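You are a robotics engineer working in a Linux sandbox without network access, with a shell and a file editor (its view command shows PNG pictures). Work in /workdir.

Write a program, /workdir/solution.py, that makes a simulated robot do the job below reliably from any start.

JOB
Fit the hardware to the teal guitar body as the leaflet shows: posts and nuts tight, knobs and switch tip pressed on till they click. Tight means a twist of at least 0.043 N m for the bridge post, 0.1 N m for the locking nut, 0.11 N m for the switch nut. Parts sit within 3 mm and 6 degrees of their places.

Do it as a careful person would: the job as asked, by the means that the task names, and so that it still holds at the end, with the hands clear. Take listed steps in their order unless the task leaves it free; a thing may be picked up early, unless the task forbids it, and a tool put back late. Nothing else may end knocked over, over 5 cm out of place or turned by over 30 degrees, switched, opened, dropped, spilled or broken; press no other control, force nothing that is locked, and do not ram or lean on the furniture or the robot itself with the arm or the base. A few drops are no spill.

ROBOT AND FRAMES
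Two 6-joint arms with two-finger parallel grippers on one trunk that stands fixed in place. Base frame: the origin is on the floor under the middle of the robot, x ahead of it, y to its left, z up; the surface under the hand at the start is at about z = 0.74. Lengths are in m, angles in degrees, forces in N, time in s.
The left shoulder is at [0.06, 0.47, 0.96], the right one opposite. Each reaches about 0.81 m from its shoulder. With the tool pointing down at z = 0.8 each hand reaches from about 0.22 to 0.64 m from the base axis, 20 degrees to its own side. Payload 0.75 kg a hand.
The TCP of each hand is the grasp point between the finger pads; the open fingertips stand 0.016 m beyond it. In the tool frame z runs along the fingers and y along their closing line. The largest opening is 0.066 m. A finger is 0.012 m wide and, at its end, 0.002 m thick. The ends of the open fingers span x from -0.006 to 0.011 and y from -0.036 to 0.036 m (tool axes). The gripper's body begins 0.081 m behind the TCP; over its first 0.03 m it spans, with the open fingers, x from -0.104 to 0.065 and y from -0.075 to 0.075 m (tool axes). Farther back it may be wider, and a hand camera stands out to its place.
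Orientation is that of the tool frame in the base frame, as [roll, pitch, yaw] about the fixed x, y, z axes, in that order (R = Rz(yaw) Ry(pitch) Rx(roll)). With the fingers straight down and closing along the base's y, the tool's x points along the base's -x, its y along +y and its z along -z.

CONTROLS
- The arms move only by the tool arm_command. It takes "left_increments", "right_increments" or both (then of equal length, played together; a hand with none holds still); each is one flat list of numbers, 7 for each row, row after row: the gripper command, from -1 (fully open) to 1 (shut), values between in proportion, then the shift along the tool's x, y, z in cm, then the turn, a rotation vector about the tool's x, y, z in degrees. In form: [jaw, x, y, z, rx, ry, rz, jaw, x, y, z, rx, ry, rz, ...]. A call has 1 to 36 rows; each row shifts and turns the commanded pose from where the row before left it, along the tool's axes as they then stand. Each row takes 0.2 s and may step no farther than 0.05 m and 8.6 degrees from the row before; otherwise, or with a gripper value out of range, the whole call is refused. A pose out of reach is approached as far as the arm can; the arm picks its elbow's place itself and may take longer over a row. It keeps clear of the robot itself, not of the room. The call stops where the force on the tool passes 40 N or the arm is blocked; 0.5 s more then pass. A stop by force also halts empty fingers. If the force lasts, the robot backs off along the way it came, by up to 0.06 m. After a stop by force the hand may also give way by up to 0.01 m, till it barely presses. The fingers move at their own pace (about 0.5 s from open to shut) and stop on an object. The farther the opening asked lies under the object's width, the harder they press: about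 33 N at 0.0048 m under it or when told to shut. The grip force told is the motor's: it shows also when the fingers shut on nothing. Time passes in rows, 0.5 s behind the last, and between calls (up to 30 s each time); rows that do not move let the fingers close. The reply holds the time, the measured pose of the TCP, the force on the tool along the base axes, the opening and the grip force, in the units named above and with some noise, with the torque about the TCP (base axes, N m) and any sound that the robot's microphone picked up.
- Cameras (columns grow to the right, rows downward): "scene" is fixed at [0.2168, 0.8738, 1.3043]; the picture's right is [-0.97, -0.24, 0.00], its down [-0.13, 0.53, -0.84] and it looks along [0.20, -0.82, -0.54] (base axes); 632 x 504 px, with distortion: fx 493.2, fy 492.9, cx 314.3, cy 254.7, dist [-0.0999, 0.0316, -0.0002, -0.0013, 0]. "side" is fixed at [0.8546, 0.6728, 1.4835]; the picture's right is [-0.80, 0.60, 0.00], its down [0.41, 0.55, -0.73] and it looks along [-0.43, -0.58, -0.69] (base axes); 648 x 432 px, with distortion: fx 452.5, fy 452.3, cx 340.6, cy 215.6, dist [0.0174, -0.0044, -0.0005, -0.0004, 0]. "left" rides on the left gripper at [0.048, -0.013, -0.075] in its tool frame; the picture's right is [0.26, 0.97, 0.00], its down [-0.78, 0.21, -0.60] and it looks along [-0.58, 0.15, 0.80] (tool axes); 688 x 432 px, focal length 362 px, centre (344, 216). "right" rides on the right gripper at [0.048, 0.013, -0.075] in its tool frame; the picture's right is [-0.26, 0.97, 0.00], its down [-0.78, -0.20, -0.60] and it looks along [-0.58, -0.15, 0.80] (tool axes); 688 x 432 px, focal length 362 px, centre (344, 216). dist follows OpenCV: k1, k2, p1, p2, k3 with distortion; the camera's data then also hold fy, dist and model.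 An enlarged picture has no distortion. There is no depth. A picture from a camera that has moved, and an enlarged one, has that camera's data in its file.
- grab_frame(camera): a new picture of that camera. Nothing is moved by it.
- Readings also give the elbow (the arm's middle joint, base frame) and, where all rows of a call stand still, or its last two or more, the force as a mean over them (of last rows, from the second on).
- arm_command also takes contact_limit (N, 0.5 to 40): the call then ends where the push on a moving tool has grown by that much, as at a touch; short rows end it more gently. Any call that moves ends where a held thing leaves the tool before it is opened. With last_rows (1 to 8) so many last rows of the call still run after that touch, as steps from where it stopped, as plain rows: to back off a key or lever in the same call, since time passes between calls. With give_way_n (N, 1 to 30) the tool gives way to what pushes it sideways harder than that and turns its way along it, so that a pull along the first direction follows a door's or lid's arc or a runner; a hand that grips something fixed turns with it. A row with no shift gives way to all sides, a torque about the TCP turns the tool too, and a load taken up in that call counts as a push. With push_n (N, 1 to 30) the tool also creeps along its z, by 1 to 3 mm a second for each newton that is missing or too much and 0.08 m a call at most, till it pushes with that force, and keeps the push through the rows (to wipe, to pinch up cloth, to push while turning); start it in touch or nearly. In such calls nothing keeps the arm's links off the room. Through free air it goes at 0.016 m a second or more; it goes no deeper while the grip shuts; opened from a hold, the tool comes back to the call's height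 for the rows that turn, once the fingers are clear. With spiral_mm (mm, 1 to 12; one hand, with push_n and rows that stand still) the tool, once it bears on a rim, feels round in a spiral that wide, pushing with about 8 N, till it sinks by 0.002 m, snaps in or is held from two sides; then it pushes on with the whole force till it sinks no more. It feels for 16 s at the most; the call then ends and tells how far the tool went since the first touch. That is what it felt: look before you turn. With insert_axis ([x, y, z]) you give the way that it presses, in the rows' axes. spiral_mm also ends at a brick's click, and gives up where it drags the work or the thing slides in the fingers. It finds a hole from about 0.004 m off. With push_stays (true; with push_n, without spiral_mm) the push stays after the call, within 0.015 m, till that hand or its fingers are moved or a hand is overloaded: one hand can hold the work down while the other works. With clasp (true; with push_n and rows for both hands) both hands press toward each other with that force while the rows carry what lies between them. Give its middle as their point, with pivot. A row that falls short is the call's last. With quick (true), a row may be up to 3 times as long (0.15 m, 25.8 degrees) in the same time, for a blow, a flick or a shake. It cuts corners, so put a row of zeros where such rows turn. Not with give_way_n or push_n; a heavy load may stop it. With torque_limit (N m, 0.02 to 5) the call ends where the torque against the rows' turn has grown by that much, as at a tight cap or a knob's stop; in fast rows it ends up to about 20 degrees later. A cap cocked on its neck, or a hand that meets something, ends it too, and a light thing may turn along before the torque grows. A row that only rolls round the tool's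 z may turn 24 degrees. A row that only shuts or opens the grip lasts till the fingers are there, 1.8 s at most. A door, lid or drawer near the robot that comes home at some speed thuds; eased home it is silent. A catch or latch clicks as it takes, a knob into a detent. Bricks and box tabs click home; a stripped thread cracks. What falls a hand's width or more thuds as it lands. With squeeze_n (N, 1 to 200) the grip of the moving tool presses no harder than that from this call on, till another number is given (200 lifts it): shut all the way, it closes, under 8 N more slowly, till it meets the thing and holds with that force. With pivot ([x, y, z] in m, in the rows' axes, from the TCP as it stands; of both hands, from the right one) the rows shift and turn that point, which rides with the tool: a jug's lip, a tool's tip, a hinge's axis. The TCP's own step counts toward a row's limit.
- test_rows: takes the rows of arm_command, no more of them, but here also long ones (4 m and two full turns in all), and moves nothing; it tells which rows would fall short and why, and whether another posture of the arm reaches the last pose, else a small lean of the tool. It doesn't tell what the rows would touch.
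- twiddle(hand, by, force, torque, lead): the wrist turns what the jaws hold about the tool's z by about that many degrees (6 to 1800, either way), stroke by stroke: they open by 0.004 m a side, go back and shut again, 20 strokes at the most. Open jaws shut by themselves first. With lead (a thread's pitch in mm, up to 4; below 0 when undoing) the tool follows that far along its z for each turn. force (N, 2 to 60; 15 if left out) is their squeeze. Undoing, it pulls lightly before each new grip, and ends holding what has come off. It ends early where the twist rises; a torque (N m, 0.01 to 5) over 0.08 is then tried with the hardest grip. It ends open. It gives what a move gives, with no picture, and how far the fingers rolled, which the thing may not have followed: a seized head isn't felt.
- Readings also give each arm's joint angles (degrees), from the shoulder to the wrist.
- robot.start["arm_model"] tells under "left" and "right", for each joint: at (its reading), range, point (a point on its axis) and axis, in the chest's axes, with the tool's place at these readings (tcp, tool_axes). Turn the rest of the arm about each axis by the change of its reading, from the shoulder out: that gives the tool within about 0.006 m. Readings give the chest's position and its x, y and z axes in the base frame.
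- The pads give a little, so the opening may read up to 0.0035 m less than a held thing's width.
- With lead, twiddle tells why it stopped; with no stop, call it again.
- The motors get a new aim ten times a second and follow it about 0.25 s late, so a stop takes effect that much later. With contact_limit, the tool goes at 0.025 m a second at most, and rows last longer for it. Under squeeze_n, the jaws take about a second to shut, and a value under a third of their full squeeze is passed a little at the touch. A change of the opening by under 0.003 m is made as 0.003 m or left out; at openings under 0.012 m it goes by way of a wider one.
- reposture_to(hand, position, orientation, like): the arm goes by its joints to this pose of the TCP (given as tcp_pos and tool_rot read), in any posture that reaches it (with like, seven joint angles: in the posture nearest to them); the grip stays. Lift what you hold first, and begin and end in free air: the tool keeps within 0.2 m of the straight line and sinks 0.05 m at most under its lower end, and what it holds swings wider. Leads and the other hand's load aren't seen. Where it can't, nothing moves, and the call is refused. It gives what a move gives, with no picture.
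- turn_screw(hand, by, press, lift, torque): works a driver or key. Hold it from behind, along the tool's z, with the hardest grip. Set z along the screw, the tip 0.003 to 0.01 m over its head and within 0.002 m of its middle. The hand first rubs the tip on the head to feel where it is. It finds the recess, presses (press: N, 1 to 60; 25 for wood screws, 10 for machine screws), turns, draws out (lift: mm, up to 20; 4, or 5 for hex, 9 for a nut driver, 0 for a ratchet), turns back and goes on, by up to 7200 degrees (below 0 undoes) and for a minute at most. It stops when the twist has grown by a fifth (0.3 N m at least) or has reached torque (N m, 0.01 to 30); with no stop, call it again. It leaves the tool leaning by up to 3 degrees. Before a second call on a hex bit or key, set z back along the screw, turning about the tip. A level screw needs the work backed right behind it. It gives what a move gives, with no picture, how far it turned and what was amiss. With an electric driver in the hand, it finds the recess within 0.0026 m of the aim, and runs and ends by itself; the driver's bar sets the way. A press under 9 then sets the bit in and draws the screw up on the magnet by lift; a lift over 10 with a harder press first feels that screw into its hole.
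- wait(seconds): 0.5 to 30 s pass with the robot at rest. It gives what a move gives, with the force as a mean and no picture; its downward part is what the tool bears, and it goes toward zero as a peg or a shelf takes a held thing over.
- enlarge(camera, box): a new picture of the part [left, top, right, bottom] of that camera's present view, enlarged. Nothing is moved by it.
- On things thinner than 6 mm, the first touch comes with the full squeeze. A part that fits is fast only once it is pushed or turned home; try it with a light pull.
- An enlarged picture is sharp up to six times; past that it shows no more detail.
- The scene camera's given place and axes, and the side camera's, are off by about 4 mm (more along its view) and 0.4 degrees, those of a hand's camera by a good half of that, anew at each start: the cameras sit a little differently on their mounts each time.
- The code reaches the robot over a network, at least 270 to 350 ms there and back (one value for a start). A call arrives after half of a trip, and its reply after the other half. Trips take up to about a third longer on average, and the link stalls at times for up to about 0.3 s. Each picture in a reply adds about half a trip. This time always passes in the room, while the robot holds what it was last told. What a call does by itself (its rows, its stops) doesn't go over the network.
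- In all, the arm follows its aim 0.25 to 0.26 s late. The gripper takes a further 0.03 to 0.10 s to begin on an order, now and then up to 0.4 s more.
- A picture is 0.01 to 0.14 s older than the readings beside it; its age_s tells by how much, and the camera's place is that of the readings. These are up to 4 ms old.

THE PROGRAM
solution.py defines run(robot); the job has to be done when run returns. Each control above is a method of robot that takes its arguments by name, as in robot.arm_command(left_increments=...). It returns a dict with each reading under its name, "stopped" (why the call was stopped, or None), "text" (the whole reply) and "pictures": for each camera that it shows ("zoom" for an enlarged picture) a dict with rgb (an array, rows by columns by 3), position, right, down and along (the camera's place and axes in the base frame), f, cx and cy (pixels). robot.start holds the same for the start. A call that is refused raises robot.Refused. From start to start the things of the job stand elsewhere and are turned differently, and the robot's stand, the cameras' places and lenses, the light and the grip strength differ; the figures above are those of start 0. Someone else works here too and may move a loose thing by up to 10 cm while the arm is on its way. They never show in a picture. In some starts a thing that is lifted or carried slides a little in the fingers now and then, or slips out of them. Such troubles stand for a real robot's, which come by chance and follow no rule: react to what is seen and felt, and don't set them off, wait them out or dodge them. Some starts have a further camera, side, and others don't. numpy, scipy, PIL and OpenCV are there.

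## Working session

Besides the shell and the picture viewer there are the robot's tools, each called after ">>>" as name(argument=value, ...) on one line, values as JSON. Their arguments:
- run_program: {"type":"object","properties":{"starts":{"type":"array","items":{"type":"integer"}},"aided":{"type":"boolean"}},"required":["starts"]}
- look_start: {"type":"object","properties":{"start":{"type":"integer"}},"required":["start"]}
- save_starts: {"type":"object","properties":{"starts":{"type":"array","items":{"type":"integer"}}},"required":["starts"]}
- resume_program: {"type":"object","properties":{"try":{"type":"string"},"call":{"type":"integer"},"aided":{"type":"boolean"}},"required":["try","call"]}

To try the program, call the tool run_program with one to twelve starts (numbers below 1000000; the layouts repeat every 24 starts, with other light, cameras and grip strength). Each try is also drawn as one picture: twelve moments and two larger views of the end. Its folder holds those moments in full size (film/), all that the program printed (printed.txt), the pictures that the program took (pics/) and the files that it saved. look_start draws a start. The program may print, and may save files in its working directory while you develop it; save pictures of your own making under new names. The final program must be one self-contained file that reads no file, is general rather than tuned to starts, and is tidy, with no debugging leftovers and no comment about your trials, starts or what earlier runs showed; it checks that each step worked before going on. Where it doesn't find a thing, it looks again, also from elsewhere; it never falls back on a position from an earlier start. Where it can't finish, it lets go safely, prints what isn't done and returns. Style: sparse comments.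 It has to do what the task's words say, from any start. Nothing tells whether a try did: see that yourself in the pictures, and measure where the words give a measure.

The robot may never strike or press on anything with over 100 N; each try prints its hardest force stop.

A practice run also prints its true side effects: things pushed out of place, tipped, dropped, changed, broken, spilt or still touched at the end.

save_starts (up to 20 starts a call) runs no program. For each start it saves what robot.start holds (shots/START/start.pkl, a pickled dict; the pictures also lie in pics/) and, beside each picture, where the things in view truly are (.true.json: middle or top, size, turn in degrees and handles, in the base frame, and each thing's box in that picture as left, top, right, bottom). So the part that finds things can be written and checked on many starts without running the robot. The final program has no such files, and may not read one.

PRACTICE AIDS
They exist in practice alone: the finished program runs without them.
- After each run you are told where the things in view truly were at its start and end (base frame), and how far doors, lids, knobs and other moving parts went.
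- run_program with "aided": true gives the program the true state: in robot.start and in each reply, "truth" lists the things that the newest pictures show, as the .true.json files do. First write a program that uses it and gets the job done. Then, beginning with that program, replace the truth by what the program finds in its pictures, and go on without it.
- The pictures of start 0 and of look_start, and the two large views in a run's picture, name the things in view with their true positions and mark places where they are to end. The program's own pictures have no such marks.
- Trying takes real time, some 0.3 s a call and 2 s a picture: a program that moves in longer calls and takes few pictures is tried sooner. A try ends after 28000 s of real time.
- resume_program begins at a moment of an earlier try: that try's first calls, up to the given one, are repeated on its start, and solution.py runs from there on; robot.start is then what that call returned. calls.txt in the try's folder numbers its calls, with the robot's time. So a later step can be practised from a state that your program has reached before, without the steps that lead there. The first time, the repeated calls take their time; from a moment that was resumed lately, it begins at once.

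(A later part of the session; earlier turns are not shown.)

```bash
cd /workdir; cat src/p1_core.py
```

```text
"""Fits the hardware to the teal guitar body in the order of the leaflet."""
import itertools

import cv2
import numpy as np
from scipy.sparse import coo_matrix
from scipy.sparse.csgraph import connected_components
from scipy.spatial.distance import cdist
from scipy.spatial.transform import Rotation

MM = 0.001
UP = np.array([0., 0., 1.])
JOINTS = [0, 1, 3, 4, 5, 6]
WIDE = 0.066
BENCH = 0.74
rad, deg, norm = np.radians, np.degrees, np.linalg.norm


class Trouble(Exception):
    """A step did not work and may be tried again."""


def require(condition, complaint):
    if not condition:
        raise Trouble(complaint)


# ---------------------------------------------------------------- geometry

def unit(v):
    v = np.asarray(v, float)
    return v / np.maximum(norm(v, axis=-1, keepdims=True), 1e-12)


def turn(v):
    return Rotation.from_rotvec(v).as_matrix()


def rotvec(R):
    return Rotation.from_matrix(R).as_rotvec()


def about(k, angle):
    c, s = np.cos(angle), np.sin(angle)
    i, j = (k + 1) % 3, (k + 2) % 3
    R = np.zeros(np.shape(angle) + (3, 3))
    R[..., k, k], R[..., i, i], R[..., j, j], R[..., j, i], R[..., i, j] = 1, c, c, s, -s
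    return R


def flip(R):
    return np.swapaxes(R, -1, -2)


def apply(R, v):
    return (R @ np.asarray(v, float)[..., None])[..., 0]


def square(M):
    U, _, V = np.linalg.svd(M)
    return U @ V


def heading(a):
    return np.array([np.cos(rad(a)), np.sin(rad(a)), 0.])


def bearing(v):
    return deg(np.arctan2(v[..., 1], v[..., 0]))


def wrap(a):
    return (a + 180) % 360 - 180


def angle_between(a, b):
    return deg(np.arccos(np.clip(np.sum(unit(a) * unit(b), -1), -1, 1)))


def hand_axes(yaw=0., lean=0., roll=0.):
    """Fingers down and swung forward by lean, the camera looking toward the bearing yaw."""
    return about(2, rad(yaw)) @ about(0, rad(roll)) @ about(1, rad(180 - np.asarray(lean, float)))


class Pose:
    def __init__(self, p=(0, 0, 0), R=np.eye(3)):
        self.p, self.R = np.array(p, float), np.array(R, float)

    def __matmul__(self, other):
        if isinstance(other, Pose):
            return Pose(self.p + apply(self.R, other.p), self.R @ other.R)
        return self.p + apply(self.R, other)

    def __add__(self, shift):
        return Pose(self.p + shift, self.R)

    def __getitem__(self, i):
        shape = np.broadcast_shapes(self.p.shape[:-1], self.R.shape[:-2])
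        return Pose(np.broadcast_to(self.p, shape + (3,))[i], np.broadcast_to(self.R, shape + (3, 3))[i])

    @property
    def inv(self):
        return Pose(-apply(flip(self.R), self.p), flip(self.R))

    @property
    def axis(self):
        return self.R[..., 2]

    def turned(self, R, point):
        return Pose(point + apply(R, self.p - point), R @ self.R)


# ---------------------------------------------------------------- pictures

def gradients(rgb):
    gx, gy = (cv2.Sobel(rgb, cv2.CV_32F, *d, scale=1 / 8) for d in ((1, 0), (0, 1)))
    return np.dstack([cv2.transform(a * b, np.full((1, 3), 1 / 3)) for a, b in ((gx, gx), (gx, gy), (gy, gy))])


class Picture:
    copies = {}

    def __init__(self, rgb, f, centre, pose):
        self.rgb, self.f, self.c, self.pose = rgb, f, np.array(centre, float), pose
        self.fingers, self.levels = [], {}

    def project(self, X):
        c = (np.asarray(X) - self.pose.p) @ self.pose.R
        return c[..., :2] / np.maximum(c[..., 2:], 1e-4) * self.f + self.c

    def ray(self, uv):
        uv = (np.asarray(uv, float) - self.c) / self.f
        return np.concatenate([uv, np.ones_like(uv[..., :1])], -1) @ self.pose.R.T

    def on_level(self, uv, z):
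        d = self.ray(uv)
        return self.pose.p + d * (z - self.pose.p[2]) / np.minimum(d[..., 2:], -1e-3)

    def grain(self, X):
        """Size of a pixel at X."""
        return max((X - self.pose.p) @ self.pose.axis, 0.02) / self.f

    def free(self):
        """Mask of what the fingers leave in view."""
        if 'free' not in self.levels:
            mask = np.zeros(self.rgb.shape[:2], np.uint8)
            mask[2:-2, 2:-2] = 1
            for corners in self.fingers:
                uv = np.clip(corners[:, :2] / np.maximum(corners[:, 2:], 5 * MM) * self.f + self.c, -3e4, 3e4)
                cv2.fillConvexPoly(mask, cv2.convexHull(uv.astype(np.int32)), 0)
            self.levels['free'] = mask
        return self.levels['free']

    def sees(self, X):
        uv = np.round(self.project(X)).astype(int)
        h, w = self.rgb.shape[:2]
        return self.free()[np.clip(uv[..., 1], 0, h - 1), np.clip(uv[..., 0], 0, w - 1)] > 0

    def shrunk(self, factor):
        """A smaller copy that carries its colour gradients; the latest copies are kept."""
        key = self, max(0, int(round(2 * np.log2(factor))))
        small = self.copies.pop(key, None)
        if small is None:
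            s = 2 ** (-key[1] / 2)
            whole = max(1, int(0.5 / s))
            rows, columns = np.array(self.rgb.shape[:2]) // whole
            coarse = cv2.resize(self.rgb[:rows * whole, :columns * whole].astype(np.float32), (columns, rows), interpolation=cv2.INTER_AREA)
            blurred, shift = cv2.GaussianBlur(coarse, (0, 0), 0.8 / s / whole), s * (whole - 1) / 2
            frame, size = np.array([[s * whole, 0, shift], [0, s * whole, shift]]), (int(self.rgb.shape[1] * s), int(self.rgb.shape[0] * s))
            small = Picture(cv2.warpAffine(blurred, frame, size, borderMode=cv2.BORDER_REPLICATE), self.f * s, self.c * s, None)
            small.fingers, small.tensor = self.fingers, gradients(small.rgb)
            while sum(p.rgb.size for p in self.copies.values()) > 3e6 or len(self.copies) > 60:
                del self.copies[next(iter(self.copies))]
        small.pose, self.copies[key] = self.pose, small
        return small


# ---------------------------------------------------------------- arms

class Arm:
    LOW = rad([-120, -60, 22, -140, 12, -169])
    HIGH = rad([120, 70.5, 150, 140, 122, 169])

    def __init__(self, bot, side):
        self.bot, self.side, self.sign = bot, side, 1 if side == 'right' else -1
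        start = bot.robot.start
        model = start['arm_model'][side]
        points, q = np.array(model['point']), rad(model['at'])[JOINTS]
        self.shoulder = points[1] + start['chest position']
        upper = points[3] - points[1]
        self.links = norm(upper), norm(points[5] - points[3]), norm(model['tcp'] - points[5])
        self.crank = np.arctan2(upper @ heading(deg(self.sign * q[0])), upper[2]) - q[1]
        tool = Pose(np.add(model['tcp'], start['chest position']), square(np.array(model['tool_axes']).T))
        self.lens = tool.inv @ camera_pose(start['pictures'][side])
        self.offset, self.mount = np.zeros(6), np.zeros(6)
        self.jaw, self.held = -1., None
        self.read(start)
        self.aim, self.bias = self.q.copy(), np.zeros((2, 6))

    def skeleton(self, q):
        swing = about(2, self.sign * q[..., 0])
        elbow = self.shoulder + self.links[0] * (swing @ about(1, q[..., 1] + self.crank))[..., 2]
        R = swing @ about(1, q[..., 1] + q[..., 2])
        wrist = elbow + self.links[1] * R[..., 2]
        R = R @ about(2, self.sign * q[..., 3]) @ about(1, q[..., 4]) @ about(2, self.sign * q[..., 5])
        return elbow, wrist, Pose(wrist + self.links[2] * R[..., 2], R)

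    def forward(self, q):
        return self.skeleton(np.asarray(q))[2]

    def inverse(self, pose):
        a, b, c = self.links
        w = pose.p - c * pose.axis - self.shoulder
        swing, d = np.arctan2(w[..., 1], w[..., 0]), norm(w, axis=-1)
        bend = np.arccos(np.clip((d * d - a * a - b * b) / (2 * a * b), -1, 1))
        lift = np.arccos(w[..., 2] / d) - np.arctan2(b * np.sin(bend), a + b * np.cos(bend))
        M = flip(about(2, swing) @ about(1, lift + bend)) @ pose.R
        return np.stack([self.sign * swing, lift - self.crank, bend + self.crank,
                         self.sign * np.arctan2(M[..., 1, 2], M[..., 0, 2]), np.arccos(np.clip(M[..., 2, 2], -1, 1)),
                         self.sign * np.arctan2(M[..., 2, 1], -M[..., 2, 0])], -1)

    def tool(self, q=None):
        """Where the tool truly is at these readings."""
        return self.forward((self.q if q is None else q) + self.offset)

    def solve(self, pose):
        return self.inverse(pose) - self.offset

    def room(self, q):
        """Degrees to the nearest joint limit."""
        return deg(np.minimum(q - self.LOW, self.HIGH - q).min(-1))

    def eye(self):
        return Pose(self.lens.p + self.mount[:3], turn(self.mount[3:]) @ self.lens.R)

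    def jacobian(self, q):
        here, there = self.forward(q), self.forward(q + 1e-5 * np.eye(6))
        return np.c_[there.p - here.p, rotvec(there.R @ here.R.T)].T / 1e-5

    def read(self, reply):
        s = self.side
        q = rad(reply[s + '_joint angles'])[JOINTS]
        pose = self.forward(q)
        seen = Rotation.from_euler('xyz', reply[s + '_tool_rot'], degrees=True).as_matrix()
        weight = np.array([8, 8, 8, 1, 1, 1.])
        miss = np.r_[reply[s + '_tcp_pos'] - pose.p, rotvec(seen @ pose.R.T)]
        A = np.vstack([self.jacobian(q) * weight[:, None], np.eye(6)])
        self.q = q + np.linalg.lstsq(A, np.r_[miss * weight, np.zeros(6)], rcond=None)[0]
        self.opening, self.squeeze = reply[s + '_opening'], reply[s + '_grip_force']
        self.force = np.array(reply.get(s + '_mean force', reply[s + '_contact_force']))
        self.torque = np.array(reply[s + '_torque'])

    def rows(self, path):
        """Tool increments along a list of joint aims; a number in the list sets the jaw's opening."""
        rows = []
        for q in path:
            if np.ndim(q) == 0:
                self.jaw = float(np.clip(1 - 2 * q / WIDE, -1, 1))
                continue
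            n = 1
            while True:
                poses = self.forward(np.linspace(self.aim, q, n + 1))
                steps = poses[:-1].inv @ poses[1:]
                if norm(steps.p, axis=1).max() < 0.049 and deg(norm(rotvec(steps.R), axis=1)).max() < 8.5:
                    break
                n += 1
            rows += np.c_[np.full(n, self.jaw), steps.p * 100, deg(rotvec(steps.R))].tolist()
            self.aim = np.array(q)
        return rows

    def play(self, path, **options):
        rows = self.rows(path)
        for i in range(0, len(rows), 36):
            reply = self.bot.call('arm_command', **{self.side + '_increments': np.ravel(rows[i:i + 36]).tolist()}, **options)
            if reply['stopped'] or self.side + ' hand out of reach' in reply['text']:
                self.jaw = rows[i:i + 36][-1][0]
                self.relax()
                break
        return reply

    def relax(self):
        """Sets the aim anew, so that it just holds the arm where it is."""
        self.aim = self.q + self.lags(self.q).mean(0)
        pose = self.forward(self.aim)
        try:
            self.bot.call('reposture_to', hand=self.side, position=pose.p.tolist(), like=np.insert(deg(self.aim), 2, 0).tolist(),
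                          orientation=Rotation.from_matrix(pose.R).as_euler('xyz', degrees=True).tolist())
        except self.bot.robot.Refused as refusal:
            print(refusal)

    def lags(self, q):
        """How far each joint's aim must lead to turn it down and to turn it up, for sag and friction."""
        reach = norm((self.skeleton(q)[1] - self.shoulder)[:2])
        sag = rad([0, -0.32 - 1.9 * reach, -0.55, 0, -0.12, 0])
        friction = rad([0.31, 0.42 + 0.85 * reach, 0.38, 0.1, 0.1, 0.3])
        return np.array([sag - friction, sag + friction]) + self.bias

    def strain(self):
        """How far the aim lies beyond the tool, more than sag and friction account for."""
        lead = self.aim - self.q
        return self.jacobian(self.q)[:3] @ (lead - np.clip(lead, *self.lags(self.q)))

    def learn(self, before, gain):
        moved = np.array([self.q - before < -rad(0.08), self.q - before > rad(0.08)])
        miss = np.clip(self.aim - self.q - self.lags(self.q), -rad(0.5), rad(0.5)) * moved
        self.bias = self.bias + gain * (0.6 * miss + 0.4 * miss.sum(0))

    def move(self, goals, gain=0., rest=1, **options):
        """Goes through joint goals, aiming ahead of each; a number among them sets the jaw's opening."""
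        path, before, last, lead = [], self.q, self.q, self.aim - self.q
        for goal in goals:
            if np.ndim(goal):
                down, up = self.lags(goal)
                lead = np.where(abs(goal - last) < rad(0.03), np.clip(lead, down, up), np.where(goal > last, up, down))
                before, last, goal = last, goal, goal + lead
            path.append(goal)
        reply = self.play(path + [last + lead] * rest, **options)
        if not reply['stopped']:
            self.learn(self.q - (last - before) * 3, gain)
        return reply

    def nudge(self, point, shift, way, gain=0.6, give=1.5 * MM):
        """Shifts a point of the tool without turning the aim, which keeps the robot's own solver steady.

        The three big joints are aimed through their dead bands; along way the point may miss by about give."""
        J = self.jacobian(self.aim)
        follow = np.vstack([np.eye(3), -np.linalg.solve(J[3:, 3:], J[3:, :3])])
        J = self.jacobian(self.q + self.offset)
        J = J[:3] + np.cross(J[3:].T, self.tool().R @ point).T
        weight = (np.eye(3) - np.outer(way, way)) / (0.3 * MM) + np.outer(way, way) / give
        down, up = self.lags(self.q)[:, :3]
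        lead = np.clip((self.aim - self.q)[:3], down, up)
        steps, best = np.arange(-60, 61) / 60 * (rad(2.2) + 4 * norm(shift)), np.zeros(3)
        for joints in ([0], [1, 2], [0], [1, 2]):
            aims = np.tile(best, (len(steps) ** len(joints), 1))
            aims[:, joints] = np.stack(np.meshgrid(*[steps] * len(joints)), -1).reshape(-1, len(joints))
            dq = aims @ follow.T
            dq[:, :3] = lead + aims - np.clip(lead + aims, down, up)
            doubt = (aims - dq[:, :3]) / (up - down) * (0.3 + 1.2 * (dq[:, :3] != 0))
            best = aims[(np.sum(((dq @ J.T - shift) @ weight) ** 2, 1) + np.sum(doubt ** 2 * (0.5, 4, 1.5), 1)).argmin()]
        if best.any():
            before, aim = self.q, self.inverse(Pose(self.forward(self.aim + follow @ best).p, self.forward(self.aim).R))
            require(not self.play(np.linspace(self.aim, aim, 3 + int(norm(shift) / (3 * MM)))[1:])['stopped'], 'the hand was stopped')
            self.learn(before, gain)

    def grip(self, opening, **options):
        return self.play([opening, self.aim], **options)

    def look(self, at=None, half=0., at_load=False):
        """A picture from the hand camera, enlarged to half a height of half round the point at."""
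        if at is None:
            data = self.bot.call('grab_frame', camera=self.side)['pictures'][self.side]
        else:
            c = (self.tool() @ self.eye()).inv @ at
            c[2] = max(c[2], 0.03)
            h = np.clip(half * 362 / c[2], 36, 215)
            w = h * 688 / 432
            u, v = np.clip(344 + 362 * c[0] / c[2], w, 688 - w), np.clip(216 + 362 * c[1] / c[2], h, 432 - h)
            box = [float(x) for x in (u - w, v - h, u + w, v + h)]
            data = self.bot.call('enlarge', camera=self.side, box=box)['pictures']['zoom']
        self.q = self.inverse(camera_pose(data) @ self.lens.inv)
        picture = Picture(data['rgb'], data['f'], (data['cx'] - 0.5, data['cy'] - 0.5), None)
        picture.arm, picture.q, picture.opening, picture.fingers = self, self.q.copy(), self.opening, self.masks(not at_load)
        return self.place_picture(picture)

    def place_picture(self, picture):
        picture.tool = self.tool(picture.q)
        picture.pose = picture.tool @ self.eye()
        return picture

    def masks(self, load=True):
        """Corners of what stands in the camera's view, in its frame."""
        return [self.eye().inv @ corners for corners in finger_hulls(self.opening) + self.load() * load]

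    def load(self):
        return [self.held.grip @ self.held.kind.shape.corners] if self.held else []


def camera_pose(data):
    return Pose(data['position'], square(np.array([data['right'], data['down'], data['along']]).T))


class Bot:
    def __init__(self, robot):
        self.robot, self.calls = robot, 0
        self.left, self.right = self.arms = Arm(self, 'left'), Arm(self, 'right')

    def call(self, name, **arguments):
        reply = getattr(self.robot, name)(**arguments)
        self.calls += 1
        if 'clock' in reply:
            for arm in self.arms:
                arm.read(reply)
        return reply

    def nearer(self, X):
        return min(self.arms, key=lambda arm: norm(X - arm.shoulder))
```

```bash
cd /workdir; cat src/p2_vision.py src/p3_models.py
```

```text
# ---------------------------------------------------------------- edge models

class Turned:
    """A solid of revolution, from its outline of (radius, height) in mm, walked with the inside on the left."""

    def __init__(self, outline, faint=()):
        self.outline = np.array(outline, float) * MM
        self.faint, self.cache = faint, {}
        self.radius, self.height = self.outline.max(0)
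        self.solid = np.zeros((600, 250), np.uint8)
        cv2.fillPoly(self.solid, [np.round(self.outline * 1e4 + [10, 100]).astype(np.int32)], 1)
        self.solid[:, :11] = self.solid[:, 11:12]
        self.solid = cv2.erode(self.solid, np.ones((3, 3), np.uint8))
        r, z = resample(self.outline, 0.7 * MM)[0].T
        self.cloud = np.vstack([circle(0, 0, z, r, 8 + int(9000 * r)) for r, z in zip(r, z)])
        self.corners = np.vstack([circle(0, 0, z, r, 12) for r, z in cv2.convexHull(np.float32(self.outline))[:, 0] if r > 0])

    def edges(self, eye, step):
        """Points and tangents of the creases and silhouettes that show from eye."""
        eye = eye - UP * self.height / 2
        key = tilt, far, step = 4 * round(deg(np.arctan2(np.hypot(*eye[:2]), eye[2])) / 4), round(np.log2(norm(eye))), step
        if key not in self.cache:
            self.cache[key] = self.trace(about(1, rad(tilt)) @ UP * 2. ** far + UP * self.height / 2, step)
        return self.cache[key] @ about(2, -np.arctan2(eye[1], eye[0]))

    def trace(self, eye, step):
        points, tangents = [], []
        for i, ((r, z), (r1, z1)) in enumerate(zip(self.outline, np.roll(self.outline, -1, 0))):
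            if r > 0 and i not in self.faint:
                a = np.linspace(0, 2 * np.pi, max(8, int(2 * np.pi * r / step)), endpoint=False)
                points.append(np.c_[r * np.cos(a), r * np.sin(a), np.full(len(a), z)])
                tangents.append(np.c_[-np.sin(a), np.cos(a), 0 * a])
            if z1 - z > 0.9 * MM and r > 0:
                c = (r + (r1 - r) / (z1 - z) * (eye[2] - z)) / max(norm(eye[:2]), 1e-6)
                n = max(1, int(np.hypot(r1 - r, z1 - z) / step))
                for side in (-1, 1) if abs(c) < 1 else ():
                    out = heading(bearing(eye) + side * deg(np.arccos(c)))
                    foot, along = out * r + UP * z, out * (r1 - r) + UP * (z1 - z)
                    points.append(foot + along * (np.arange(n)[:, None] + 0.5) / n)
                    tangents.append(np.tile(unit(along), (n, 1)))
        edges = np.array([np.vstack(points), np.vstack(tangents)])
        return edges[:, ~self.hides(edges[0], eye)]

    def hides(self, points, eye):
        march = np.r_[0.2, 0.4, 0.7, np.arange(1, 36, 0.7)] * MM
        X = points[:, None] + unit(eye - points)[:, None] * march[:, None]
        r = np.clip(np.hypot(X[..., 0], X[..., 1]) * 1e4 + 10.5, 0, 249).astype(int)
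        return self.solid[np.clip(X[..., 2] * 1e4 + 100.5, 0, 599).astype(int), r].any(1)


class Drawn:
    """Closed curves that show from above, in mm; walls are counter-clockwise curves that show where they face the eye."""

    def __init__(self, *curves, walls=()):
        self.curves, self.walls, self.cache = curves, walls, {}

    def edges(self, eye, step):
        if step not in self.cache:
            found = [(*resample(np.array(c) * MM, step), i >= len(self.curves)) for i, c in enumerate([*self.curves, *self.walls])]
            self.cache[step] = [np.concatenate(a) for a in zip(*[(p, t, np.full(len(p), wall)) for p, t, wall in found])]
        points, tangents, wall = self.cache[step]
        seen = ~wall | (np.sum(np.cross(tangents, UP) * unit(eye - points), 1) > 0.1)
        return points[seen], tangents[seen]


class Flat(Drawn):
    """A flat part: its outline at the top, further tiers of its body, and other curves that show on it."""

    def __init__(self, outline, *marks, tiers=(), walls=()):
        super().__init__(outline, *tiers, *marks, walls=walls)
        tops = [np.array(c) * MM for c in (outline, *tiers)]
        self.radius, self.height = norm(tops[0][:, :2], axis=1).max(), tops[-1][0, 2]
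        self.cloud = np.vstack([filled(c) for c in tops])
        rim = resample(tops[0], 6 * MM)[0]
        self.corners = np.vstack([rim, rim * (1, 1, 0), *tops[1:]])


class Group:
    """Shapes at their places, in mm."""

    def __init__(self, *members):
        self.members = [(shape, np.array(at, float) * MM) for shape, at in members]

    def edges(self, eye, step):
        found = []
        for shape, at in self.members:
            points, tangents = shape.edges(eye - at, step)
            edges = np.c_[points + at, tangents]
            for other, there in self.members:
                if isinstance(other, Turned) and there is not at and norm((there - at)[:2]) < 10 * MM:
                    edges = edges[~other.hides(edges[:, :3] - there, eye - there)]
            found.append(edges)
        return np.split(np.vstack(found), 2, 1)


class Above:
    """What shows of a shape above a height in mm."""

    def __init__(self, shape, z):
        self.shape, self.z = shape, z * MM

    def edges(self, eye, step):
        edges = np.array(self.shape.edges(eye, step))
        return edges[:, edges[0, :, 2] > self.z]


def resample(curve, step):
    """Evenly spaced points and tangents of a closed curve."""
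    closed = np.vstack([curve, curve[:1]])
    run = np.r_[0, np.cumsum(norm(np.diff(closed, axis=0), axis=1))]
    n = max(6, int(run[-1] / step))
    s = (np.arange(n) + 0.5) * run[-1] / n
    i = np.searchsorted(run, s) - 1
    along = unit(closed[i + 1] - closed[i])
    return closed[i] + along * (s - run[i])[:, None], along


def filled(curve, step=0.7 * MM):
    """Points that cover the inside of a level curve."""
    low = curve.min(0)
    cells = np.round((curve - low)[:, 1::-1] / step).astype(np.int32)
    inside = np.argwhere(cv2.fillPoly(np.zeros(cells.max(0)[::-1] + 1, np.uint8), [cells], 1))
    return low + np.c_[inside, 0 * inside[:, 0]] * step


def level(points, z):
    return np.c_[np.array(points, float)[:, :2], np.full(len(points), z)]


def circle(x, y, z, r, n=32):
    a = np.linspace(0, 2 * np.pi, n, endpoint=False)
    return np.c_[x + r * np.cos(a), y + r * np.sin(a), 0 * a + z]


def oblong(x, y, z, length, width, corner):
    a = rad(np.arange(4)[:, None] * 90 + np.linspace(0, 90, 9)).ravel()
    sx, sy = np.repeat([1, -1, -1, 1], 9), np.repeat([1, 1, -1, -1], 9)
    points = np.c_[x + sx * (length / 2 - corner) + corner * np.cos(a), y + sy * (width / 2 - corner) + corner * np.sin(a), 0 * a + z]
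    return points[norm(points - np.roll(points, 1, 0), axis=1) > 1e-6]


# ---------------------------------------------------------------- fitting

def edge_strength(tensor, nx, ny):
    across = tensor[..., 0] * nx * nx + 2 * tensor[..., 1] * nx * ny + tensor[..., 2] * ny * ny
    along = tensor[..., 0] + tensor[..., 2] - across
    return np.maximum(np.sqrt(np.maximum(across, 0)) - 1.5 * np.sqrt(np.maximum(along, 0)), 0)


def saturate(strength):
    return strength ** 2 / (strength ** 2 + 5.)


def outline_in(picture, shape, pose, step):
    """The model's edge points in the room and in the picture, with their normals there."""
    points, tangents = shape.edges(pose.inv @ picture.pose.p, step)
    X = pose @ points
    uv = picture.project(X)
    t = unit(picture.project(X + tangents @ pose.R.T * 1e-4) - uv)
    return X, uv, np.c_[t[:, 1], -t[:, 0]]


def probe(picture, shape, pose, slack, step, within=1.):
    """Seeks the nearest picture edge across each model edge; gives its distance and how well it matches."""
    small = picture.shrunk(slack / 1.6 / picture.grain(pose.p))
    X, uv, n = outline_in(small, shape, pose, step)
    seen = small.sees(X) & (norm(X - picture.pose.p, axis=1) < within)
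    X, uv, n = X[seen], uv[seen], n[seen]
    if len(X) < 6:
        return None
    grain = (X - small.pose.p) @ small.pose.axis / small.f
    spread = max(slack / np.median(grain), 0.7)
    offsets = np.linspace(-3, 3, 19) * spread
    taps = (uv[:, None] + n[:, None] * offsets[:, None]).astype(np.float32)
    s = edge_strength(cv2.remap(small.tensor, taps, None, cv2.INTER_LINEAR), n[:, :1], n[:, 1:])
    a, b, c = s[:, :-2], s[:, 1:-1], s[:, 2:]
    d = offsets[1:-1] + spread / 3 * np.clip(0.5 * (a - c) / np.minimum(a - 2 * b + c, -1e-6), -0.5, 0.5)
    match = saturate(b) * ((b >= a) & (b >= c)) * np.exp(-0.5 * (d / spread) ** 2)
    i = np.arange(len(X)), match.argmax(1)
    across = n @ small.pose.R[:, :2].T
    rays = X - small.pose.p
    slope = across - small.pose.axis * (np.sum(across * rays, 1) / (rays @ small.pose.axis))[:, None]
    return X, slope, d[i] * grain, match[i], seen.mean()


def freedom(*ways):
    """Rows of (shift, turn) that a fit may use, each scaled to one standard deviation."""
    return np.array([np.r_[way * size, 0, 0, 0] if kind == 'shift' else np.r_[0, 0, 0, way * rad(size)]
                     for kind, way, size in ((k, np.array(w, float), s) for k, w, s in ways)])


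def level_freedom(shift=0.01, height=0., yaw=0.):
    return freedom(('shift', (1, 0, 0), shift), ('shift', (0, 1, 0), shift), ('shift', UP, height), ('turn', UP, yaw))


def fit(pictures, shape, pose, ways, slacks=(0.8, 0.5, 0.3, 0.2, 0.15), step=0.6 * MM, pivot=None):
    """Refines a pose against the pictures; gives it with the share of its edges that match and that show."""
    start, x = pose, np.zeros(len(ways))
    pivot = start.p if pivot is None else pivot
    for slack in [*slacks, slacks[-1]]:
        found = [f for f in (probe(p, shape, pose, slack * MM, step) for p in pictures) if f]
        if not found:
            return start, 0., 0.
        X, slope, d, match = (np.concatenate([f[k] for f in found]) for k in range(4))
        A = np.c_[slope, np.cross(X - pivot - (x @ ways)[:3], slope)] @ ways.T
        dx = np.zeros(len(ways))
        for _ in range(3):
            w = match / (1 + ((d - A @ dx) / (0.6 * slack * MM)) ** 2) / (2 * slack * MM) ** 2
            dx = np.linalg.solve(A.T * w @ A + np.eye(len(ways)), A.T @ (w * d) - x)
        x += dx
        move = x @ ways
        pose = start.turned(turn(move[3:]), pivot) + move[:3]
    return pose, float(match.mean()), float(np.mean([f[4] for f in found]))


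def responses(small):
    """For twelve directions, how much more of an edge each pixel shows than its surroundings."""
    if 'responses' not in small.levels:
        maps = np.float32([saturate(edge_strength(small.tensor, np.cos(a), np.sin(a))) for a in np.arange(12) * np.pi / 12])
        maps = np.where(small.free() > 0, maps - cv2.blur(maps.mean(0), (7, 7)), np.float32(0.12))
        small.levels['responses'] = np.pad(maps, ((0, 0), (100, 100), (100, 100)), constant_values=0.05)
    return small.levels['responses']


def scores(small, uv, normals, r):
    """The summed response under these edge pixels, for each shift of up to r pixels."""
    windows = np.lib.stride_tricks.sliding_window_view(responses(small), (2 * r + 1,) * 2, (1, 2))
    u, v = np.clip(np.round(uv).astype(int) + 100 - r, 0, np.array(windows.shape[2:0:-1]) - 1).T
    return windows[np.round(np.arctan2(normals[:, 1], normals[:, 0]) * 12 / np.pi).astype(int) % 12, v, u].sum(0)


def slide(picture, shape, pose, reach, grain=0.45 * MM, step=1. * MM):
    """Slides the model's picture about by up to reach; gives the best score and the pose on the same level."""
    small = picture.shrunk(grain / picture.grain(pose.p))
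    X, uv, n = outline_in(small, shape, pose, step)
    r = int(min(reach / small.grain(pose.p), 48)) + 1
    _, best, _, at = cv2.minMaxLoc(scores(small, uv, n, r))
    middle = X.mean(0)
    moved = small.on_level(small.project(middle) + at - r, middle[2])
    return best / len(X), pose + (moved - middle)


# ---------------------------------------------------------------- shapes

PAD = np.array([3.3, 0, 16.4]) * MM


def blade(depth):
    """Corners of a finger's section at a depth from its end, in mm, for the finger on the tool's +y side."""
    return [(x, y, 16.4 - depth) for x in (-1.8 - 0.355 * depth, 8.3 + 0.19 * depth) for y in (0.09 * depth, 1.5 + 0.47 * depth)]


def both_fingers(points, opening):
    return [np.array(points) * MM * (1, side, 1) + (0, side * opening / 2, 0) for side in (-1, 1)]


def finger_hulls(opening):
    knuckle = [(x, y, z) for x, z in ((16, -28), (25, -40), (29, -46), (29, -56), (-24, -50), (0, -62)) for y in (4.5, 28)]
    return both_fingers(blade(-0.4) + blade(66), opening - 0.5 * MM) + both_fingers(knuckle, opening)


def box(x, y, z, step):
    axes = [np.linspace(a, b, 2 + int((b - a) / step)) for a, b in (x, y, z)]
    points = np.array(list(itertools.product(*axes)))
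    return points[((points == points.min(0)) | (points == points.max(0))).any(1)]


FINGERTIP = np.vstack([resample(np.array(blade(d))[[0, 1, 3, 2]], 2.8)[0] for d in (0, 2, 5, 8, 12, 16, 21, 26)] + [blade(0)])
FINGER = np.vstack([blade(d) for d in range(0, 67, 11)] + [box((-24, 29), (5, 28), (-56, -46), 14), [(25, 16, -40)]])
HAND = MM * np.vstack([box((-25, 25), (-76, 76), (-105, -79), 16), box((-104, -25), (-25, 25), (-140, -97), 16),
                       box((-22, 22), (-34, 34), (-24, 1), 15) @ about(1, rad(-37)).T + (48, 0, -75),
                       box((-30, 30), (-35, 35), (-230, -130), 30)])

POST = Turned([(0, 0), (1.8, 0), (2.7, 1.3), (2.7, 8), (7.9, 8), (7.9, 12), (2, 12), (2, 20.4), (1, 22), (0, 22)], (2, 7))
SPACER = Turned([(4.2, 0), (7, 0), (7, 7.6), (6.6, 8), (4.2, 8), (3.5, 7.3), (3.5, 0.7)])
NUT = Turned([(4.2, 0), (7.9, 0), (7.9, 8.8), (7, 10.8), (0, 12), (0, 8), (3.3, 8), (3.3, 0.8)])
KNOB = Turned([(4.2, 0), (12.4, 0), (12.4, 10.4), (11.5, 13.1), (7.6, 14), (0, 14), (0, 9), (3.3, 9), (3.3, 0.8)])
TIP = Turned([(2.9, 0), (4.4, 0), (4.4, 8.5), (4.75, 12.7), (3.4, 15.5), (0, 16.3), (0, 8), (2.1, 8), (2.1, 0.8)], (3,))
WASHER = Turned([(6.5, 0), (17, 0), (17, 1.5), (16.7, 1.8), (6.8, 1.8), (6.4, 1.4)])
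SWITCH_NUT = Turned([(7, 0), (9.4, 0), (9.4, 5.7), (9.1, 6), (7, 6), (6.3, 5.3), (6.3, 0.7)])
TAILPIECE = Flat(oblong(0, 0, 11, 100.6, 18, 9), circle(-41, 0, 11, 3.7), circle(41, 0, 11, 3.7), oblong(0, 0, 11, 59.4, 16.2, 3),
                 tiers=[oblong(0, 0, 15, 54.4, 11.1, 1.5)])
BRIDGE = Flat(oblong(0, 0, 9, 86.6, 13.7, 6.85), circle(-37, 0, 9, 2.6), circle(37, 0, 9, 2.6), oblong(0, 0, 9, 62.6, 8.8, 0.01),
              *[oblong(10.4 * i - 26, 2.1 - 2.1 * (i % 3), 12, 8.6, 2.8, 0.3) for i in range(6)])
PICKUP = Flat(oblong(0, 0, 25.2, 70, 38, 3), *[circle(10.2 * i - 25.5, y, 26, 2.3) for i in range(6) for y in (-9, 9)],
              tiers=[oblong(0, 0, 26, 68.4, 36.4, 2.5)])
RING = Flat(oblong(0, 0, 8, 89, 46, 3), oblong(0, 0, 8, 72, 40.2, 3.5), oblong(0, 0, 7.3, 70.7, 38.9, 3.2),
            walls=[oblong(0, 0, 0, 89, 46, 3), oblong(0, 0, 0, 70.7, 38.9, 3.2)[::-1]])
GUARD_OUTLINE = 1.008 * np.array([
    (63.6, -4.9), (63.1, 2.3), (61.9, 9.7), (60.6, 14.5), (58.9, 17.9), (56.1, 19), (52.5, 19.7), (44, 20.6), (24.4, 21.5),
    (4.3, 21.9), (-17.6, 21.9), (-31.3, 21.6), (-44, 20.9), (-53.3, 19.8), (-56.9, 18.9), (-58.9, 17.8), (-60.2, 13.4),
    (-59.7, 7.9), (-58.3, 3.7), (-56.1, -0.3), (-53.7, -3.4), (-49.1, -7.8), (-44.4, -11.1), (-36.7, -14.3), (-30.3, -16),
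    (-18.6, -18.1), (-2, -20.2), (22.5, -22.6), (38.9, -24.2), (46.1, -24.3), (53.4, -23), (57.2, -21.2), (61, -17.4),
    (62.7, -13.7), (63.5, -9.4)])
GUARD = Flat(level(GUARD_OUTLINE, 3), circle(-46, 4.3, 3, 2.5), circle(46, -4.3, 3, 2.5), walls=[level(GUARD_OUTLINE, 0)])

BUSHING = Turned([(3.25, 0), (5.75, 0), (5.75, 2.5), (5.3, 3), (4.3, 3), (3.25, 1.8)], (0,))
STUD = Turned([(0, 0), (2.9, 0), (2.9, 23.8), (2, 25), (0, 25)])
SHAFT = Turned([(0, 2.5), (3, 2.5), (3, 11.3), (2, 13), (0, 13)], (2,))
HEXAGON = Flat(circle(0, 0, 2.5, 6.25, 6))
POT = Group((SHAFT, (0, 0, 0)), (HEXAGON, (0, 0, 0)))
GUARD_PIN = Turned([(0, 0), (5, 0), (5, 8), (2, 8), (2, 13.5), (1.05, 15.2), (0, 15.2)], (4,))
SWITCH = Turned([(0, 0), (6, 0), (6, 4.4), (5, 5.5), (5, 7), (1.8, 7), (1.8, 19.8), (1, 21), (0, 21)], (5, 6))
CAVITY = Drawn(oblong(0, 0, 0, 71, 39.2, 3.1))
SOCKET = Turned([(3.5, 0), (6, 0), (6, 9.8), (5.8, 10), (4.2, 10), (3.5, 9.3)])

# The body's own frame lies on its top between the bushings, with y toward its tail.
BODY_OUTLINE = level([
    (-113, 153), (-128, 140), (-144, 116), (-150, 97), (-153, 80), (-153, 50), (-146, 21), (-134, -7), (-114, -36), (-105, -57),
    (-103, -78), (-106, -104), (-118, -146), (-121, -166), (-121, -183), (-116, -195), (-108, -204), (-101, -206), (-91, -206),
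    (-71, -194), (-54, -195), (-42, -204), (-35, -220), (-30, -243), (26, -243), (57, -253), (77, -253), (94, -248), (103, -241),
    (112, -230), (117, -217), (118, -202), (113, -176), (93, -126), (91, -115), (92, -98), (97, -77), (102, -67), (133, -21),
    (147, 11), (151, 29), (152, 60), (149, 77), (140, 98), (131, 112), (116, 125), (97, 136), (72, 144), (-8, 159), (-45, 165),
    (-72, 165), (-97, 160)], 0) + (1.2, -0.6, 0)
BODY_DEPTH = 49 * MM
BUSHINGS = [(37, 0, 0), (-37, 0, 0)]
STUDS = [(41, 44, 0), (-41, 44, 0)]
POTS = [(-74, 126, 0), (-110, 88, 0), (-118, 37, 0), (-98, -11, 0)]
GUARD_PINS = [(-70, -62, 0), (-78, -154, 0)]
CAVITIES = [(0, -46, 0), (0, -144, 0)]
SWITCHES = [(76, -209, 0)]
HOLLOWS = [*[oblong(x, y, -11, 71, 39, 3) for x, y, z in CAVITIES], oblong(0, -211, -16, 58, 72, 3)]
FIXTURES = [(shape, at) for shape, places in ((BUSHING, BUSHINGS), (STUD, STUDS), (POT, POTS), (GUARD_PIN, GUARD_PINS),
                                              (CAVITY, CAVITIES), (SWITCH, SWITCHES)) for at in places]
BODY = Group((Drawn(BODY_OUTLINE), (0, 0, 0)), *[(CAVITY, at) for at in CAVITIES], *[(BUSHING, at) for at in BUSHINGS],
             *[(HEXAGON, at) for at in POTS])

# The mat's own frame lies on its top under the washer's stand.
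MAT_OUTLINE = oblong(0, 56, 0, 290, 170, 0.1)
MAT_DEPTH = 10 * MM
SOCKETS = [(-58, 0, 0), (-116, 0, 0)]
MAT = Drawn(MAT_OUTLINE, circle(0, 0, 9.8, 17), circle(58, 0, 14, 9.3), *[circle(x, y, 10, 6) for x, y, z in SOCKETS])
MAT_SOLIDS = [*[(SOCKET, at) for at in SOCKETS], (Flat(circle(0, 0, 8, 11), tiers=[circle(0, 0, 10, 5)]), (0, 0, 0)),
              (Flat(circle(0, 0, 8, 9), tiers=[circle(0, 0, 12, 5)]), (58, 0, 0)), (Flat(circle(0, 0, 8, 2)), (116, 0, 0)),
              *[(Flat(circle(0, 0, 7, 3)), (x, y, 0)) for x in (0, 58) for y in (56, 112)]]
MAT_MARKS = [*[(SOCKET, at) for at in SOCKETS], (WASHER, (0, 0, 8)), (SWITCH_NUT, (58, 0, 8))]
CRADLE_PEG = Flat(circle(0, 0, -16, 7))
BODY_SOLIDS = [*[(shape, at) for shape, at in FIXTURES if isinstance(shape, Turned)], *[(s, at) for s in (SHAFT, HEXAGON) for at in POTS],
               *[(CRADLE_PEG, at) for at in ((0, 162, 0), (-110, 162, 0), (91, 146, 0), (-131, -22, 0), (70, -256, 0))]]
```

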